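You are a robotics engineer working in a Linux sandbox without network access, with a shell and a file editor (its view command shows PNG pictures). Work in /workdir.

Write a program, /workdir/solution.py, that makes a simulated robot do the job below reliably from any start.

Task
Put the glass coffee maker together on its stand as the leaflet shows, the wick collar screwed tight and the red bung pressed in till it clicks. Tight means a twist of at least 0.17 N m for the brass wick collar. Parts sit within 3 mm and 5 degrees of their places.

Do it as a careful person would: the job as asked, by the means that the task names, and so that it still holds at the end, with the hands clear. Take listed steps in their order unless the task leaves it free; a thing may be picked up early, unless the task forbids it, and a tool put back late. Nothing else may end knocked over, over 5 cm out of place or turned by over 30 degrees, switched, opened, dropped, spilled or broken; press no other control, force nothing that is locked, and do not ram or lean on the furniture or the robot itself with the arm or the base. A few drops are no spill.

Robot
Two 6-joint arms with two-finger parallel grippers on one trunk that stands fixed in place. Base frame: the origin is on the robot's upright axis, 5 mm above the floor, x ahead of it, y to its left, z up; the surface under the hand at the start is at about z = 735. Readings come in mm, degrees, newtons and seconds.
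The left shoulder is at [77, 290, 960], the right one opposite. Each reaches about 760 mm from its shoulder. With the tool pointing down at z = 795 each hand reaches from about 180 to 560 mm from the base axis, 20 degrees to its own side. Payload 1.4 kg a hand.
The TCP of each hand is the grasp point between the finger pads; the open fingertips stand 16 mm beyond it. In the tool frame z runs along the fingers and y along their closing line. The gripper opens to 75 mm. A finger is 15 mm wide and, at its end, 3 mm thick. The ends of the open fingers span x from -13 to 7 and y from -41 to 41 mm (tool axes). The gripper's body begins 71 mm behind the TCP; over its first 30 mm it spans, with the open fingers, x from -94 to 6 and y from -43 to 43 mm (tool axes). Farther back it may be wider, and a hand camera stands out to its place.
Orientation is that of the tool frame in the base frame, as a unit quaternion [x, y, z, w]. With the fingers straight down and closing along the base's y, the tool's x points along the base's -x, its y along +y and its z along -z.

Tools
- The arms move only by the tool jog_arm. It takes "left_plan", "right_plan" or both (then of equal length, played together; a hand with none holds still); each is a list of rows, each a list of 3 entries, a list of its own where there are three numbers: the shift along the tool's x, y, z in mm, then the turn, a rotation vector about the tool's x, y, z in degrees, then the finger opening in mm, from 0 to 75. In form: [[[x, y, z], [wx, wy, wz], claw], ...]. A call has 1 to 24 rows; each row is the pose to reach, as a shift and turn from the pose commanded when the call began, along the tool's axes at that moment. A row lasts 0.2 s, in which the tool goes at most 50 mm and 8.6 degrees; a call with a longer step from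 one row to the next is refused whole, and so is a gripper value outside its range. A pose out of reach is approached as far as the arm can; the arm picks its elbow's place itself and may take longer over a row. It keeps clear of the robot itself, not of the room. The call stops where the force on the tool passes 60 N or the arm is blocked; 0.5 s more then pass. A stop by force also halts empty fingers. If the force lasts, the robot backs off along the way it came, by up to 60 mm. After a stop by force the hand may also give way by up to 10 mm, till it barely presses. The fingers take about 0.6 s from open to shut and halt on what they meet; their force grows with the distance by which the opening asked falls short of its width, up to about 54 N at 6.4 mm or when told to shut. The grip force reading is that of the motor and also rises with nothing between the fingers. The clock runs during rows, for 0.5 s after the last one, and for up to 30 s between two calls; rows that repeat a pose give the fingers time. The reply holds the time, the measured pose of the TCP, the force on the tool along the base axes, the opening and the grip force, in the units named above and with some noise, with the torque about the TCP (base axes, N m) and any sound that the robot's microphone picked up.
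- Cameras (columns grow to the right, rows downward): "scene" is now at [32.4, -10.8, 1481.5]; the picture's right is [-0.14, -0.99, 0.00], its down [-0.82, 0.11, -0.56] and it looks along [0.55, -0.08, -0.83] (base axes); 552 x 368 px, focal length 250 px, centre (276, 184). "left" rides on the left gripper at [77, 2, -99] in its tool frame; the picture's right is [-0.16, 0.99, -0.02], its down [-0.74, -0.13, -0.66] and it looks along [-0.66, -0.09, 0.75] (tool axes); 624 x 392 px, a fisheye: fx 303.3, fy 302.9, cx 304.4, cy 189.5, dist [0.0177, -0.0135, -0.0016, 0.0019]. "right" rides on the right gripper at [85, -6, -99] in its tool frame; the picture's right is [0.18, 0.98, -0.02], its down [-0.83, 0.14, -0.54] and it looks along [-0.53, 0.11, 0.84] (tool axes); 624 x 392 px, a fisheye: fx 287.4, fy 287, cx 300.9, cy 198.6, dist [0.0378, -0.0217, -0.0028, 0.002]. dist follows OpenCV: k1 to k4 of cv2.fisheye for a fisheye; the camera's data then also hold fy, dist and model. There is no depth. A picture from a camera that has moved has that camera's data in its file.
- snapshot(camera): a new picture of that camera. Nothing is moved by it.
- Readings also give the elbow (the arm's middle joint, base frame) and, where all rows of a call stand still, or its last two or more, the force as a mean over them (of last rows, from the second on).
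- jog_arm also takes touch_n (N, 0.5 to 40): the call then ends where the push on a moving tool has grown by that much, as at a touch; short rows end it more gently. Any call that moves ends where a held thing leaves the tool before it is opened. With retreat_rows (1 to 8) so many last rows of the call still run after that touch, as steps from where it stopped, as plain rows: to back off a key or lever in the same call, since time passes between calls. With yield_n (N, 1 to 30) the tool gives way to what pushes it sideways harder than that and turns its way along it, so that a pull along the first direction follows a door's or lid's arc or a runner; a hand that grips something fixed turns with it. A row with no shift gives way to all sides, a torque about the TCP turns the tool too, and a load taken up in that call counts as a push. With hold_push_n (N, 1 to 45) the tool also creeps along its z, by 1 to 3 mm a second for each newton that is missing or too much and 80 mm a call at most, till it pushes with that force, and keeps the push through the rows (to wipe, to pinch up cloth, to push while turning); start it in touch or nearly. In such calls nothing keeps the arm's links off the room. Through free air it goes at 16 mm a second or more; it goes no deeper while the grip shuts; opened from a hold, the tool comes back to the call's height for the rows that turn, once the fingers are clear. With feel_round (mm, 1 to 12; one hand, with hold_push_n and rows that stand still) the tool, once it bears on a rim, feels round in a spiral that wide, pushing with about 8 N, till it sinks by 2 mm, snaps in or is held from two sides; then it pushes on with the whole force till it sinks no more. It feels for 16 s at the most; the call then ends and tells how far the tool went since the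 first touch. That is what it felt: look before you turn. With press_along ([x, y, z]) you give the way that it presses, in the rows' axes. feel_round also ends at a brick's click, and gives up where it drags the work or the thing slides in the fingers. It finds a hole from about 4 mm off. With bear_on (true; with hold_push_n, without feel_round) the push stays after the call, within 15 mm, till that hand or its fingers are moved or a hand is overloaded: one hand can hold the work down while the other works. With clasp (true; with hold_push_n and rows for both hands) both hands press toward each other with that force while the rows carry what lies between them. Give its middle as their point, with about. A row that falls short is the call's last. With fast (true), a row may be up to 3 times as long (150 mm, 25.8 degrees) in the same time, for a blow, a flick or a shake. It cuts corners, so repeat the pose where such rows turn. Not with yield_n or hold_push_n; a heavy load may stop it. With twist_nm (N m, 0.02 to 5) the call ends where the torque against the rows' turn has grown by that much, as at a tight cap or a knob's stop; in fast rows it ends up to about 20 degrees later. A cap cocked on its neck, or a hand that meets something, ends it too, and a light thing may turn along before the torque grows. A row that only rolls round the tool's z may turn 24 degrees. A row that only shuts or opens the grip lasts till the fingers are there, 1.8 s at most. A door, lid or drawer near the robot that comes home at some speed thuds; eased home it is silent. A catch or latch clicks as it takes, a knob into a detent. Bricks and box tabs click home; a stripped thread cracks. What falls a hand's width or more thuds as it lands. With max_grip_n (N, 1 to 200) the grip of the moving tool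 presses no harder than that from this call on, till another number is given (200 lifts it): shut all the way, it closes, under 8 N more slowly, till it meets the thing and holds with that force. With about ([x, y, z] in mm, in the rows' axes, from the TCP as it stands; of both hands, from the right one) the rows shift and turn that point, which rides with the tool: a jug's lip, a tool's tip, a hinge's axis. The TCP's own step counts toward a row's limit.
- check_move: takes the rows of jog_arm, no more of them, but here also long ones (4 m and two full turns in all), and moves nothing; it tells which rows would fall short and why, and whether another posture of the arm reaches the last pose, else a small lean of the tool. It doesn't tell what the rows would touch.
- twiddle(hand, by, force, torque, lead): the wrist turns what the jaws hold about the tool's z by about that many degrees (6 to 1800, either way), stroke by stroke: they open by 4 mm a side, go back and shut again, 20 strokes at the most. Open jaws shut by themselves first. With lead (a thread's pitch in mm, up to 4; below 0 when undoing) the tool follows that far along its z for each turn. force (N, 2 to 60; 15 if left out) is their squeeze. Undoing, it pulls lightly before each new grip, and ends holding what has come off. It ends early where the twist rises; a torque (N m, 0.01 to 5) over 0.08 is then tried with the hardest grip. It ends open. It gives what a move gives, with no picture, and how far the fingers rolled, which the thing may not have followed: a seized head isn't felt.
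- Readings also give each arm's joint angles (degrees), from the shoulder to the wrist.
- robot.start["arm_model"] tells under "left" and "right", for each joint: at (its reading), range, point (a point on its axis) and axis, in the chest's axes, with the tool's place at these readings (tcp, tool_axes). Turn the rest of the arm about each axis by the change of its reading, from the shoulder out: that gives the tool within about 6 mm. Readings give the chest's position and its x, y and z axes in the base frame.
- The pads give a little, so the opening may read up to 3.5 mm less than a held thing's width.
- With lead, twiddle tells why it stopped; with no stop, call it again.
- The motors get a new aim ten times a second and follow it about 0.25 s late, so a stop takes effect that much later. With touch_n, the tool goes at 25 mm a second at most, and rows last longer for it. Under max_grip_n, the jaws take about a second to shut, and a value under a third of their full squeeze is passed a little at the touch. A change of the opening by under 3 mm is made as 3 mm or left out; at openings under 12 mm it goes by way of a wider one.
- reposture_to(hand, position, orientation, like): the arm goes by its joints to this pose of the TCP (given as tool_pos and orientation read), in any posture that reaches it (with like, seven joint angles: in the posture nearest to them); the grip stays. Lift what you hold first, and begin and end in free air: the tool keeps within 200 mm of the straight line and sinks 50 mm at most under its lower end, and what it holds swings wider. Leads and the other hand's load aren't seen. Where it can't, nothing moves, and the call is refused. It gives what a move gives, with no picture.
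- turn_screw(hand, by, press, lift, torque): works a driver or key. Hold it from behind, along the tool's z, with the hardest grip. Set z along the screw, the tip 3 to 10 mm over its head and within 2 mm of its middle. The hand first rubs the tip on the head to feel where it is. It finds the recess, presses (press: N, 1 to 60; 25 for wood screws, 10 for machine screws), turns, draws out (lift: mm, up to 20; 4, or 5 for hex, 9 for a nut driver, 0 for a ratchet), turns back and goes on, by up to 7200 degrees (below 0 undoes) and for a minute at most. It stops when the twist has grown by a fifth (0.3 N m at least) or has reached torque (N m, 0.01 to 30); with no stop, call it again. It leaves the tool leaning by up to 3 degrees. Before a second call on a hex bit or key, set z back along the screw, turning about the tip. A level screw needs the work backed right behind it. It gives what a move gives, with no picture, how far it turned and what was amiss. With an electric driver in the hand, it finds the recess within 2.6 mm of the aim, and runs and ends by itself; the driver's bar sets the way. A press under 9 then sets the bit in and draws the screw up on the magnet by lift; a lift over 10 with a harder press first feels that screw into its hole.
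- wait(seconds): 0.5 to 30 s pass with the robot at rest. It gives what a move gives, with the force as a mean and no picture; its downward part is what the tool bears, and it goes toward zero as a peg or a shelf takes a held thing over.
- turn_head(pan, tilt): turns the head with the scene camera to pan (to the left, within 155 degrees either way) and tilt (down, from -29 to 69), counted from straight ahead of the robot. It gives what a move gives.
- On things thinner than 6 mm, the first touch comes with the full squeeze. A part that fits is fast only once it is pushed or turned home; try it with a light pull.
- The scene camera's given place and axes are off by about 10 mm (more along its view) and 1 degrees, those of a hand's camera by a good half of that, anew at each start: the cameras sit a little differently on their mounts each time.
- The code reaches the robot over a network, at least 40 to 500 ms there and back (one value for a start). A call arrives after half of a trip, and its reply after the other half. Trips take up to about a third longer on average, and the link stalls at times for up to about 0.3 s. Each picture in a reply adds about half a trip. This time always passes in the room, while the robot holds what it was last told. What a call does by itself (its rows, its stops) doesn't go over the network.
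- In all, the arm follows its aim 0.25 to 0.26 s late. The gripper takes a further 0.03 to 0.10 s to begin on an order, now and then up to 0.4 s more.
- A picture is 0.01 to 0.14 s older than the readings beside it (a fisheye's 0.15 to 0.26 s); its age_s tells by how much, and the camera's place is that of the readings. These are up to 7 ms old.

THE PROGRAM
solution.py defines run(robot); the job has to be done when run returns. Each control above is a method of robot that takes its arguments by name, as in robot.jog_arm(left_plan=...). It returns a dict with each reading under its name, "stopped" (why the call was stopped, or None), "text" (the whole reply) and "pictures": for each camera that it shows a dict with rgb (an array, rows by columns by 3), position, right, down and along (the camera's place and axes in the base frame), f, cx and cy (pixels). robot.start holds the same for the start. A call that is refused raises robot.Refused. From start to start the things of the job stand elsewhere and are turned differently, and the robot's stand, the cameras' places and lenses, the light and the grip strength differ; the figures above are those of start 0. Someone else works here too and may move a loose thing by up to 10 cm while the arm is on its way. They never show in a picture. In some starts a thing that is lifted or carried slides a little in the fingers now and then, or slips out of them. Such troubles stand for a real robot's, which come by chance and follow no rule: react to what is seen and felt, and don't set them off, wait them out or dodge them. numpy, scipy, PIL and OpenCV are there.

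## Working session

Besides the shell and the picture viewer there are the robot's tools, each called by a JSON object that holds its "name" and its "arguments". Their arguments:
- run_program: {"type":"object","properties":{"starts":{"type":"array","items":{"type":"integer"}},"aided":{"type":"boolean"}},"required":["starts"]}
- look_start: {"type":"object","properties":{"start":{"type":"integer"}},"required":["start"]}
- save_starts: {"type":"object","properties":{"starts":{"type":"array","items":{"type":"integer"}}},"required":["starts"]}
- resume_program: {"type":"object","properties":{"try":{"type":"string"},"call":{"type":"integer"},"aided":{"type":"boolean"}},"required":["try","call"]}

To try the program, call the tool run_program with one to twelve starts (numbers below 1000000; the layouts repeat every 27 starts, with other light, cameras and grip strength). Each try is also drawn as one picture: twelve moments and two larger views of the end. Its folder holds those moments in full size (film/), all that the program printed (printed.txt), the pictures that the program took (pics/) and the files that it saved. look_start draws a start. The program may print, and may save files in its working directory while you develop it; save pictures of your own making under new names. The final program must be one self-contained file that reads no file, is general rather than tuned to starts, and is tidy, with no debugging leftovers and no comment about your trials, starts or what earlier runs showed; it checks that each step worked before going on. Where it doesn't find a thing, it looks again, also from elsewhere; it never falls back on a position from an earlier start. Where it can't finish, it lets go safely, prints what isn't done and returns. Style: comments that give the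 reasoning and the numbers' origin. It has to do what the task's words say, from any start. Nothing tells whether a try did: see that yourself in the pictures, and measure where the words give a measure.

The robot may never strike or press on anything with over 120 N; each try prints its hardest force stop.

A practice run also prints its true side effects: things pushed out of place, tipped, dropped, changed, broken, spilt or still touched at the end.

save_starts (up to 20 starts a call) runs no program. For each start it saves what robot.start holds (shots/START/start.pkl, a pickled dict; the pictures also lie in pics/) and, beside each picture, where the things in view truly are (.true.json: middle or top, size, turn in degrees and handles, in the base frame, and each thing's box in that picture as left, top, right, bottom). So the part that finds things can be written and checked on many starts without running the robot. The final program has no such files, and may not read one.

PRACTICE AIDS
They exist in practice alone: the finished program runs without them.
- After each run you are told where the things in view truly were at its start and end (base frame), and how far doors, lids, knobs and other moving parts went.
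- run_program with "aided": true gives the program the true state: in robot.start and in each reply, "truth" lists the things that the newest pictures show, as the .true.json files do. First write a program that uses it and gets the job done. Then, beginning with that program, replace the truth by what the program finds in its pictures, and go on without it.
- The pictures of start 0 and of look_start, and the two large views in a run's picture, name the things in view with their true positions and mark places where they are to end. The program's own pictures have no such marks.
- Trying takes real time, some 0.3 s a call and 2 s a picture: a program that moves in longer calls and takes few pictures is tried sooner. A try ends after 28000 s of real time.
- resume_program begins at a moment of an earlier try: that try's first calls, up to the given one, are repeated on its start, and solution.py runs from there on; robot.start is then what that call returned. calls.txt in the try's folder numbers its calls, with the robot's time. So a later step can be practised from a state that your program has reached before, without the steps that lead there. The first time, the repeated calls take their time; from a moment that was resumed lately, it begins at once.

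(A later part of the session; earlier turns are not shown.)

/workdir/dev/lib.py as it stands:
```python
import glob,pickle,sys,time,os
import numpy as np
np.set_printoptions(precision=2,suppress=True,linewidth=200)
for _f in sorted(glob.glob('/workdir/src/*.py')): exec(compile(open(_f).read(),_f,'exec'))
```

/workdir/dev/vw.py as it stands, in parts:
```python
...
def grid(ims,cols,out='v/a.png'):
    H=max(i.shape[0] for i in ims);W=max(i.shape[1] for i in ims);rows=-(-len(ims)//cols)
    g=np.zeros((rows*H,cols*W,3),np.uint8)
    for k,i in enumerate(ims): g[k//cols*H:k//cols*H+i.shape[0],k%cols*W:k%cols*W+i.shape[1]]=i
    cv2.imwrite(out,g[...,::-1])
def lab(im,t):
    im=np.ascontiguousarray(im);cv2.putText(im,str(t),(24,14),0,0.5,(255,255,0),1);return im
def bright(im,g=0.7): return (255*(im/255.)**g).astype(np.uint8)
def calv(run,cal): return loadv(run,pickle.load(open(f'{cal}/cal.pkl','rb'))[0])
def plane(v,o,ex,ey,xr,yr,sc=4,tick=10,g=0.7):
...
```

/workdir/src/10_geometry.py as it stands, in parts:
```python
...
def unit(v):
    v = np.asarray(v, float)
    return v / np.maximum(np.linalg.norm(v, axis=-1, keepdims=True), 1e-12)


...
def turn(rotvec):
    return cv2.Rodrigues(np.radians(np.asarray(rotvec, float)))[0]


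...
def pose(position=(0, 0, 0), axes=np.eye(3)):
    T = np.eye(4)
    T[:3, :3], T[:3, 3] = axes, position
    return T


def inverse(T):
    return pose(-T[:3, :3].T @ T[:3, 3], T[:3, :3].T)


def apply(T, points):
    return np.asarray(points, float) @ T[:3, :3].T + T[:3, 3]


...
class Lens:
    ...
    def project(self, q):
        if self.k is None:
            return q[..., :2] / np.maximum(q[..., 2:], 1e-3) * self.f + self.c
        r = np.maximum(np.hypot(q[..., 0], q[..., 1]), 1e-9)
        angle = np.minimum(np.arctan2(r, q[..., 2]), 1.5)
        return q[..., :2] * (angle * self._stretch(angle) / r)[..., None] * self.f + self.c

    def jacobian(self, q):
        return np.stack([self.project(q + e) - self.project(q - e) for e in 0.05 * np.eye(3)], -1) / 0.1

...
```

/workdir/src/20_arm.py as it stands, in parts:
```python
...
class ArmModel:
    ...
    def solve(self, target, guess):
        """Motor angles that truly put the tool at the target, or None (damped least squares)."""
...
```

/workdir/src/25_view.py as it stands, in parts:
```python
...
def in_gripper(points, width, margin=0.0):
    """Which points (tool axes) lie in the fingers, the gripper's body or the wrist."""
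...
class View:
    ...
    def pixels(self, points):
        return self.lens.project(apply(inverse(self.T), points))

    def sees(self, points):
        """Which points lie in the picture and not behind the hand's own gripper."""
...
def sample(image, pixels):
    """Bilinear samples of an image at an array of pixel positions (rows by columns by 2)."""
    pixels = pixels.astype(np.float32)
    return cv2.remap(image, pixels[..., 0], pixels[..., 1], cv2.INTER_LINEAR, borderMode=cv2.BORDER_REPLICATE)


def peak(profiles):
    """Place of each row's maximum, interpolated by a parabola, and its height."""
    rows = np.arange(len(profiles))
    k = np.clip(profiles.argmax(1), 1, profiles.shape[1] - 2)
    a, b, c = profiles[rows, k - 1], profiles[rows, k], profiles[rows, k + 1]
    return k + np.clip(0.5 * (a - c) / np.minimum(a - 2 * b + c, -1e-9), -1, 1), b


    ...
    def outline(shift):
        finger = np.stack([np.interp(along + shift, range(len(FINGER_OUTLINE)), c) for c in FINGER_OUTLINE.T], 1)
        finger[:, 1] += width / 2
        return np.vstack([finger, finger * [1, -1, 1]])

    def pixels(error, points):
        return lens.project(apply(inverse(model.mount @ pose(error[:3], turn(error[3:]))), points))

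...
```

View /workdir/v/a.png

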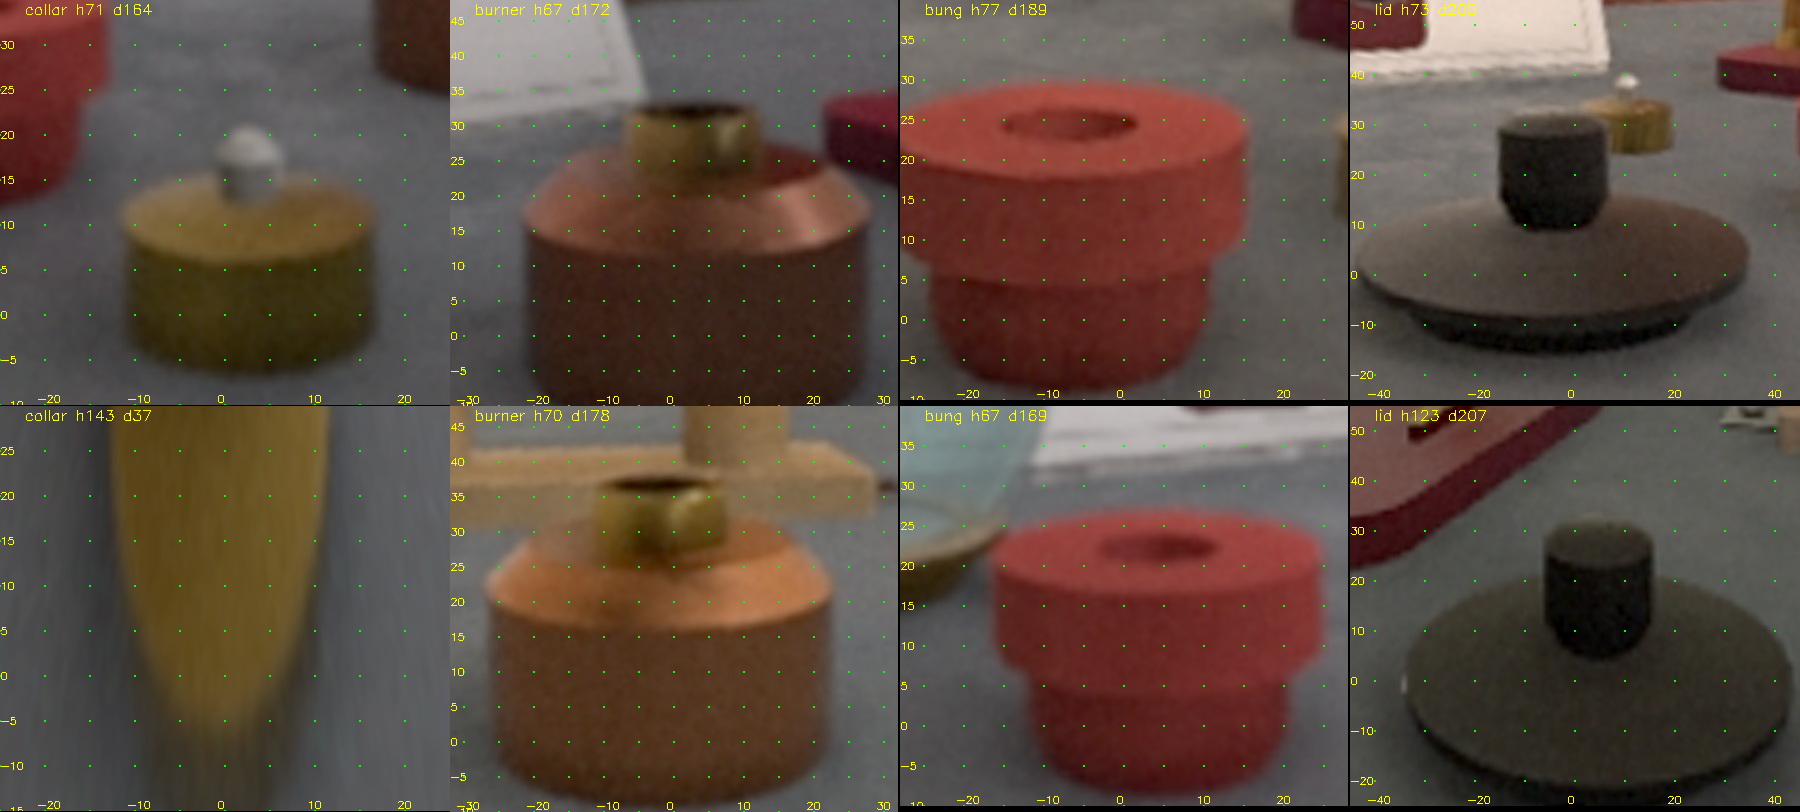

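View /workdir/v/b.png

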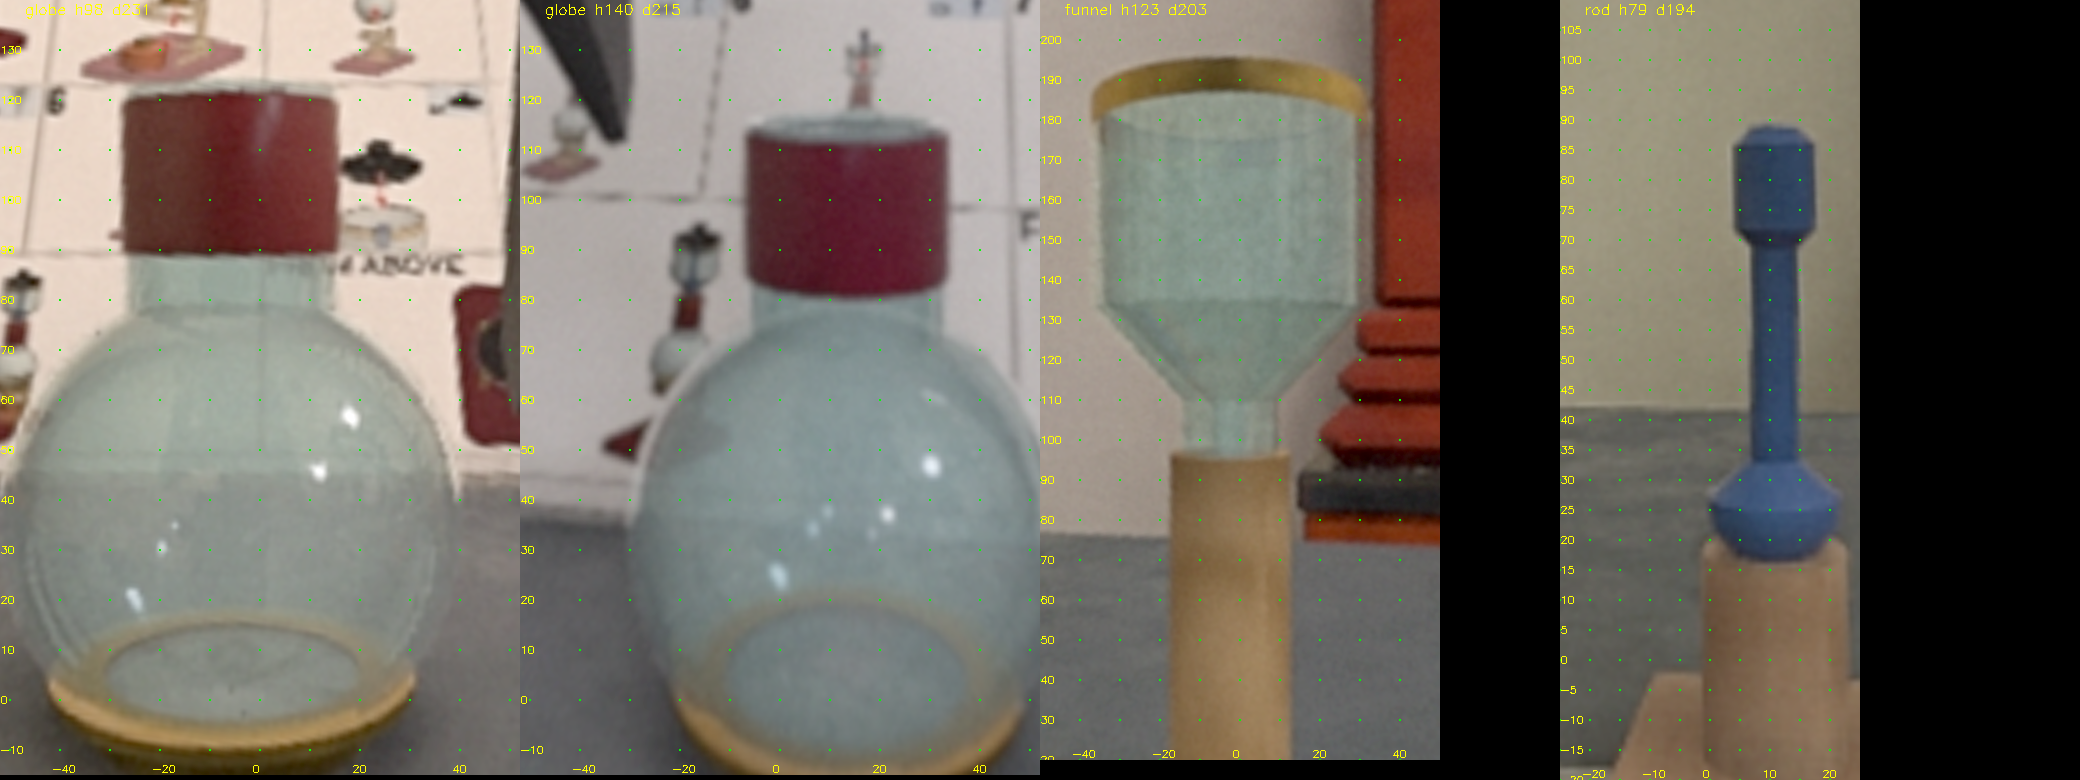

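```bash
cd /workdir; cat > src/40_shapes.py <<'EOF'


# ------------------------------------------------------------------- shapes

class Lathe:
    """A part that is round about its z axis, with z = 0 at its foot.

    outline is the closed cross-section as (radius, height), anticlockwise. circles are the creases
    and colour changes that show in a picture, walls the stretches of outline whose silhouette does.
    """

    def __init__(self, outline, circles, walls):
        self.outline, self.circles, self.walls = np.array(outline, float), np.array(circles, float), np.array(walls, float)
        self.radius, self.height = self.outline.max(0)
        section = np.zeros((int(4 * self.height) + 241, int(4 * self.radius) + 121), np.uint8)
        mirrored = np.where(self.outline[:, :1] == 0, self.outline - [30, 0], self.outline)
        cv2.fillPoly(section, [np.round(4 * (mirrored + [0, 30])).astype(np.int32)], 1)
        self.field = (ndimage.distance_transform_edt(1 - section) - ndimage.distance_transform_edt(section)) / 4

    def distance(self, points):
        """Signed distance to the surface, exact up to 30 mm."""
        row = np.clip(4 * (points[..., 2] + 30) + 0.5, 0, self.field.shape[0] - 1).astype(int)
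        column = np.clip(4 * np.hypot(points[..., 0], points[..., 1]) + 0.5, 0, self.field.shape[1] - 1).astype(int)
        return self.field[row, column]

    def edges(self, eye, spacing):
        """Points on the lines that an eye at this place may see, and their tangents."""
        points, tangents = [], []
        for r, z in self.circles:
            a = np.linspace(0, 2 * np.pi, max(8, int(2 * np.pi * r / spacing)), endpoint=False)
            points.append(np.c_[r * np.cos(a), r * np.sin(a), np.full_like(a, z)])
            tangents.append(np.c_[-np.sin(a), np.cos(a), 0 * a])
        for r0, z0, r1, z1 in self.walls:
            # The silhouette of a cone is the line along which its normal is square to the sight line.
            cosine = (r0 + (r1 - r0) / (z1 - z0) * (eye[2] - z0)) / max(np.hypot(eye[0], eye[1]), 1e-6)
            if abs(cosine) < 0.97:
                n = max(1, int(np.hypot(r1 - r0, z1 - z0) / spacing))
                t = (np.arange(n)[:, None] + 0.5) / n
                for a in np.arctan2(eye[1], eye[0]) + np.arccos(cosine) * np.array([1, -1]):
                    foot, head = np.array([r0 * np.cos(a), r0 * np.sin(a), z0]), np.array([r1 * np.cos(a), r1 * np.sin(a), z1])
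                    points.append(foot + t * (head - foot))
                    tangents.append(np.tile(unit(head - foot), (n, 1)))
        return np.vstack(points), np.vstack(tangents)

    def surface(self, spacing=8.0):
        """Points spread over the part's outside."""
        points = []
        for p, q in zip(self.outline[:-1], self.outline[1:]):
            for r, z in np.linspace(p, q, int(np.linalg.norm(q - p) / spacing) + 1, endpoint=False):
                a = np.linspace(0, 2 * np.pi, int(2 * np.pi * r / spacing) + 1, endpoint=False)
                points.append(np.c_[r * np.cos(a), r * np.sin(a), np.full_like(a, z)])
        return np.vstack(points)


def arc(radius, centre, first, last, count=10):
    """Outline of a ball's belt between two heights."""
    a = np.linspace(np.arcsin((first - centre) / radius), np.arcsin((last - centre) / radius), count)
    return [(radius * np.cos(t), centre + radius * np.sin(t)) for t in a]


def stretches(outline):
    return [(*p, *q) for p, q in zip(outline[:-1], outline[1:])]
EOF
cat > src/45_parts.py <<'EOF'


GLOBE_BALL = arc(44.0, 42.0, 12.0, 80.5)
SHAPES = {
    "collar": Lathe([(0, 0), (15, 0), (15, 14), (4, 14), (4, 19.5), (2, 22), (0, 22)],
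                    circles=[(15, 0), (15, 14), (4, 14)], walls=[(15, 0, 15, 14), (4, 14, 4, 19.5)]),
    "burner": Lathe([(0, 0), (26, 0), (26, 24), (20, 30), (10, 31), (10, 38), (7, 38), (7, 25), (0, 25)],
                    circles=[(26, 0), (26, 24), (10, 38), (7, 38)], walls=[(26, 0, 26, 24), (26, 24, 20, 30), (10, 31, 10, 38)]),
    "bung": Lathe([(7.5, 0), (15.5, 0), (17, 4), (17, 15), (22, 15), (22, 27), (9, 27), (7.5, 23)],
                  circles=[(15.5, 0), (22, 15), (22, 27), (9, 27)], walls=[(17, 4, 17, 15), (22, 15, 22, 27)]),
    "lid": Lathe([(0, 0), (30, 0), (30, 8), (38, 8), (38, 11), (10, 16), (11.5, 20), (11.5, 35), (0, 35)],
                 circles=[(30, 0), (38, 8), (38, 11), (11.5, 35)], walls=[(11.5, 20, 11.5, 35)]),
    "globe": Lathe([(0, 0), (33, 0), (37, 8)] + GLOBE_BALL + [(21, 92), (22, 92), (22, 122), (21, 125), (17, 125), (17, 85), (0, 85)],
                   circles=[(33, 0), (37, 8), (22, 92), (22, 122), (17, 125)], walls=[(22, 92, 22, 122)] + stretches(GLOBE_BALL)),
    "funnel": Lathe([(5, 0), (7, 0), (7, 100), (12, 100), (12, 110), (35.5, 137), (35.5, 184), (37, 184), (37, 192), (32.5, 192), (32.5, 138), (5, 108)],
                    circles=[(37, 184), (37, 192), (32.5, 192)], walls=[(37, 184, 37, 192), (35.5, 137, 35.5, 184), (12, 110, 35.5, 137), (12, 100, 12, 110)]),
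    "rod": Lathe([(0, 0), (3.5, 0), (3.5, 24), (11, 34), (4, 42), (4, 76), (7, 79), (7, 96), (5, 98), (0, 98)],
                 circles=[(5, 98)], walls=[(5, 26, 11, 34), (11, 34, 4, 42), (4, 42, 4, 76), (7, 79, 7, 96)]),
}
EOF
cat > src/50_fit.py <<'EOF'


# ---------------------------------------------------- fitting shapes to edges

# Brightness and two colour differences of the smoothed picture; colour counts for more, because
# shading and reflections change it less.
CHANNELS = np.array([[0.33, 0.34, 0.33], [1.0, -1.0, 0.0], [0.5, 0.5, -1.0]], np.float32)
FAINT_EDGE = 0.012    # change per pixel in these channels that stands clear of the cameras' grain


def visible_edges(view, shape, T, others=()):
    """The shape's edge points that the view can see at pose T, with their tangents (shape's axes)."""
    eye = apply(inverse(T), view.T[:3, 3])
    points, tangents = shape.edges(eye, max(1.0, np.linalg.norm(eye - [0, 0, shape.height / 2]) / 130))
    seen = view.sees(apply(T, points))
    points, tangents = points[seen], tangents[seen]
    sight = points[:, None] + np.r_[1.5:40:1.5, 40:200:4][:, None] * unit(eye - points)[:, None]
    seen = shape.distance(sight).min(1, initial=1) > -0.45
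    sight = apply(T, sight)
    for other, place in others:
        seen &= other.distance(apply(inverse(place), sight)).min(1, initial=1) > 0.3
    for hand in HANDS:
        if hand != view.name and np.linalg.norm(view.hand(hand)[:3, 3] - T[:3, 3]) < 350:
            seen &= ~in_gripper(apply(inverse(view.hand(hand)), sight), view.reply[hand + "_width"], 1.5).any(1)
    return points[seen], tangents[seen]


def edge_profiles(view, points, tangents, reach):
    """Edge strength across each point, in half pixels out to the reach, and how the point's
    distance across its edge changes per mm that it moves (base axes)."""
    q = apply(inverse(view.T), points)
    J = view.lens.jacobian(q) @ view.T[:3, :3].T
    along = unit((J @ tangents[..., None])[..., 0])
    across = along[:, ::-1] * [1, -1]
    line = view.lens.project(q)[:, None] + np.arange(-reach - 0.5, reach + 0.6, 0.5)[:, None] * across[:, None]
    colour = sum(sample(view.smooth, line + k * along[:, None]) for k in (-1, 0, 1)) @ CHANNELS.T / 3
    return np.linalg.norm(colour[:, 2:] - colour[:, :-2], axis=-1), (across[:, None] @ J)[:, 0]


def moved(T, step, pivot):
    """T after a shift and a turn about a point, both in its own axes."""
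    R = turn(step[3:])
    return T @ pose(step[:3] + pivot - R @ pivot, R)


class Fit:
    """A fitted pose, the share of the shape's edges found in place, and their number."""

    def __init__(self, T, share, count, covariance):
        self.T, self.share, self.count, self.covariance = T, share, count, covariance


def fit_shape(shape, start, spread, sightings, pivot=(0, 0, 0)):
    """Fit a pose to the edges in one or more views.

    spread is how far the start may be off: shifts and turns (about pivot) in the shape's axes, zero
    for what is known. A sighting is (view, frame, others): the pose is sought in that frame, such
    as the hand that holds the part, and others are the (shape, pose) pairs that may hide it.
    """
    pivot, spread = np.asarray(pivot, float), np.maximum(np.asarray(spread, float), 1e-4)
    random = np.random.default_rng(0)

    def measure(state, edges, reach):
        profiles, rows = [], []
        for (view, frame, _), (points, tangents) in zip(sightings, edges):
            if len(points):
                T = frame @ moved(start, state, pivot)
                strength, gradient = edge_profiles(view, apply(T, points), tangents @ T[:3, :3].T, reach)
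                gradient = gradient @ (frame @ start)[:3, :3]
                profiles.append(strength)
                rows.append(np.c_[gradient, np.radians(np.cross((points - pivot) @ turn(state[3:]).T, gradient))])
        return np.vstack(profiles), np.vstack(rows)

    def find_edges(state):
        edges = [visible_edges(view, shape, frame @ moved(start, state, pivot), others) for view, frame, others in sightings]
        return edges if sum(len(points) for points, _ in edges) >= 12 else None

    state = np.zeros(6)
    # Search: score a cloud of poses by the edges that they would lie on, and narrow it round the best.
    for scale in (1.0, 0.4):
        edges = find_edges(state)
        if edges is None:
            return Fit(start, 0.0, 0, np.diag(spread ** 2))
        reach = 40 if scale == 1 else 20
        profiles, J = measure(state, edges, reach)
        if len(J) > 500:
            chosen = random.choice(len(J), 500, replace=False)
            profiles, J = profiles[chosen], J[chosen]
        ridges = np.maximum(profiles - 0.7 * ndimage.uniform_filter1d(profiles, 9), 0)
        ridges = ridges / (ridges + FAINT_EDGE)
        cloud = random.normal(size=(2500, 6)) * spread * scale
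        cloud[0] = 0
        for blur, jitter in ((3.0, 0.3), (2.0, 0.15), (1.2, 0.07), (0.8, 0.03), (0.8, 0.0)):
            index = np.clip(2 * (cloud @ J.T + reach) + 0.5, 0, 4 * reach).astype(int)
            score = ndimage.gaussian_filter1d(ridges, blur)[np.arange(len(J)), index].mean(1)
            best = cloud[np.argsort(0.002 * (((state + cloud) / spread) ** 2).sum(1) - score)[:40]]
            cloud = np.vstack([best, np.repeat(best, 15, 0) + random.normal(size=(600, 6)) * spread * scale * jitter])
        state = state + best[0]
    # Polish: least squares on the nearest edges, with strays weighted down.
    edges = find_edges(state) or edges
    for tolerance in (1.0, 0.7, 0.5, 0.5):
        profiles, J = measure(state, edges, 2)
        place, height = peak(profiles)
        miss = 0.5 * place - 2
        found = (np.abs(miss) < 1.6) & (height > FAINT_EDGE)
        weight = found * height / (height + 3 * FAINT_EDGE) / (1 + (miss / tolerance) ** 2) ** 2
        information = J.T @ (J * weight[:, None]) + np.diag(spread ** -2)
        state = state + np.linalg.solve(information, J.T @ (weight * miss) - state / spread ** 2)
    fitting = found & (np.abs(miss) < 0.8)
    return Fit(moved(start, state, pivot), float(fitting.mean()), int(fitting.sum()), np.linalg.inv(information))
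EOF
cat >> dev/vw.py <<'EOF'
def overlay(v,items,half=None,sc=4,others=(),size=400):
    shape,T=items[0];c=v.pixels(apply(T,[0,0,shape.height/2]))
    if half is None: half=1.25*max(shape.radius*1.2,shape.height/2)*300/np.linalg.norm(T[:3,3]-v.T[:3,3])
    sc=size/2/half
    A=np.array([[-sc,0,size/2+sc*c[0]],[0,-sc,size/2+sc*c[1]]]) if v.name!='scene' else np.array([[sc,0,size/2-sc*c[0]],[0,sc,size/2-sc*c[1]]])
    im=bright(cv2.warpAffine(v.rgb,A,(size,size),flags=cv2.INTER_CUBIC)).copy()
    for k,(shape,T) in enumerate(items):
        P,_=visible_edges(v,shape,T,list(others)+[it for j,it in enumerate(items) if j!=k])
        for p in v.pixels(apply(T,P))@A[:,:2].T+A[:,2]: cv2.circle(im,tuple(np.round(p*16).astype(int)),14,(0,255,0) if k==0 else (0,255,255),-1,cv2.LINE_AA,4)
    return im
def tpose(t): return pose(t['centre'][:2]+[t['foot_top_z'][0]],turn([0,0,t['yaw']+90]) if 'stand' in t['name'] else np.eye(3))
I4=np.eye(4)
EOF
cat > dev/t_fit.py <<'EOF'
exec(open('/workdir/dev/vw.py').read())
ims=[]
for s in (0,5):
    _,_,A=calv(f'runs/004_start{s}',f'runs/004_start{s}');_,_,B=calv(f'runs/005_start{s}',f'runs/004_start{s}')
    for n,sh in SHAPES.items():
        T=tpose(A[0].truth[n]);c=apply(T,[0,0,sh.height/2])
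        for h in HANDS:
            vs=[v for v in A+B[12:] if v.name==h and v.sees(c[None])[0] and v.truth[n]['centre']==A[0].truth[n]['centre']];vs=sorted(vs,key=lambda v:np.linalg.norm(v.T[:3,3]-c))[:14]
            if len(vs)<4: continue
            t=time.time();f=fit_shape(sh,T,[8,8,6,0,0,0],[(v,I4,()) for v in vs]);t=time.time()-t
            print(s,n,h,T[:3,3],'err',f.T[:3,3]-T[:3,3],'%.2f'%f.share,f.count,'d %.0f'%np.linalg.norm(vs[0].T[:3,3]-c),'%.2fs'%t)
EOF
python3 dev/t_fit.py
```

```text
0 collar left [497.  34. 735.] err [ 0.42  7.66 -4.81] 0.58 668 d 193 0.13s
0 collar right [497.  34. 735.] err [ 1.4   4.53 -5.27] 0.51 507 d 194 0.11s
0 burner left [ 402. -326.  735.] err [ 6.66  4.95 -2.1 ] 0.50 766 d 298 0.14s
0 burner right [ 402. -326.  735.] err [10.25  2.01 -3.31] 0.42 1215 d 149 0.19s
0 bung left [396.  20. 735.] err [-0.03  5.84 -2.05] 0.59 1473 d 101 0.18s
0 bung right [396.  20. 735.] err [ 1.98  3.11 -4.19] 0.54 1279 d 174 0.17s
0 lid left [390. 116. 735.] err [-0.86  6.6  -3.07] 0.49 1529 d 119 0.21s
0 lid right [390. 116. 735.] err [ 0.33  3.04 -5.77] 0.53 1201 d 188 0.17s
0 globe left [481. 211. 735.] err [-0.22  6.01 -2.24] 0.30 1184 d 188 0.27s
0 globe right [481. 211. 735.] err [-0.17  8.41 -3.32] 0.37 986 d 289 0.20s
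0 funnel left [ 585. -363.  750.] err [ 9.54 10.71 -5.02] 0.62 762 d 437 0.14s
0 funnel right [ 585. -363.  750.] err [13.1   6.6  -4.43] 0.50 1449 d 186 0.20s
0 rod left [ 582. -273.  752.] err [ 7.26  7.26 -4.8 ] 0.54 321 d 350 0.10s
0 rod right [ 582. -273.  752.] err [ 9.16  5.8  -5.19] 0.52 533 d 188 0.11s
5 collar left [395. 153. 732.] err [ 9.18 -7.53 -7.21] 0.47 854 d 121 0.14s
5 collar right [395. 153. 732.] err [ 9.53 -6.34 -6.58] 0.55 527 d 273 0.11s
5 burner left [474.  51. 732.] err [ 7.03 -9.03 -8.13] 0.38 1040 d 125 0.18s
5 burner right [474.  51. 732.] err [ 6.94 -7.66 -7.63] 0.51 1140 d 225 0.15s
5 bung left [463. 165. 732.] err [ 8.99 -8.88 -7.5 ] 0.55 1520 d 139 0.17s
5 bung right [463. 165. 732.] err [ 9.7  -8.02 -7.49] 0.71 1177 d 293 0.13s
5 lid left [ 352. -208.  732.] err [ 1.25 -8.76 -6.36] 0.35 809 d 227 0.16s
5 lid right [ 352. -208.  732.] err [ 0.85 -3.8  -6.17] 0.43 1780 d 129 0.25s
5 globe left [563. 192. 732.] err [ 14.22 -11.24  -9.25] 0.29 1050 d 182 0.25s
5 globe right [563. 192. 732.] err [14.84 -6.2  -9.28] 0.41 1044 d 278 0.19s
5 funnel left [ 538. -348.  747.] err [  1.78 -12.29  -8.57] 0.47 805 d 365 0.14s
5 funnel right [ 538. -348.  747.] err [  1.87 -10.75  -8.1 ] 0.43 1341 d 205 0.19s
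5 rod left [ 541. -258.  749.] err [-0.05 -9.79 -7.92] 0.38 255 d 297 0.09s
5 rod right [ 541. -258.  749.] err [  0.86 -10.71  -9.51] 0.54 575 d 196 0.10s
```

```bash
cd /workdir; python3 -c "
exec(open('dev/vw.py').read())
_,_,A=calv('runs/005_start0','runs/004_start0')
T=tpose(A[0].truth['stand']);T=pose(T[:3,3]+[6,4.5,-4.5],turn([0,0,1.1])@T[:3,:3])
def top(v,z): return lab(plane(v,apply(T,[0,0,z]),-T[:3,1],T[:3,0],(-65,65),(-92,92),4),'z%d eye %s'%(z,np.round(apply(inverse(T),v.T[:3,3]))))
def sd(v): return lab(plane(v,apply(T,[0,0,0]),-T[:3,0],UP,(-95,35),(-20,110),4.5),'eye %s'%(np.round(apply(inverse(T),v.T[:3,3]))))
ims=[top(A[36],21),top(A[36],82),top(A[34],82)]
cv2.imwrite('v/a.png',np.hstack(ims)[...,::-1])
def fr(v,x): return lab(plane(v,apply(T,[x,0,0]),-T[:3,1],UP,(-60,60),(-20,110),4.5),'x%d eye %s'%(x,np.round(apply(inverse(T),v.T[:3,3]))))
grid([sd(A[16]),sd(A[34]),fr(A[32],15)],3,'v/b.png')
"
```

```text
(no output)
```

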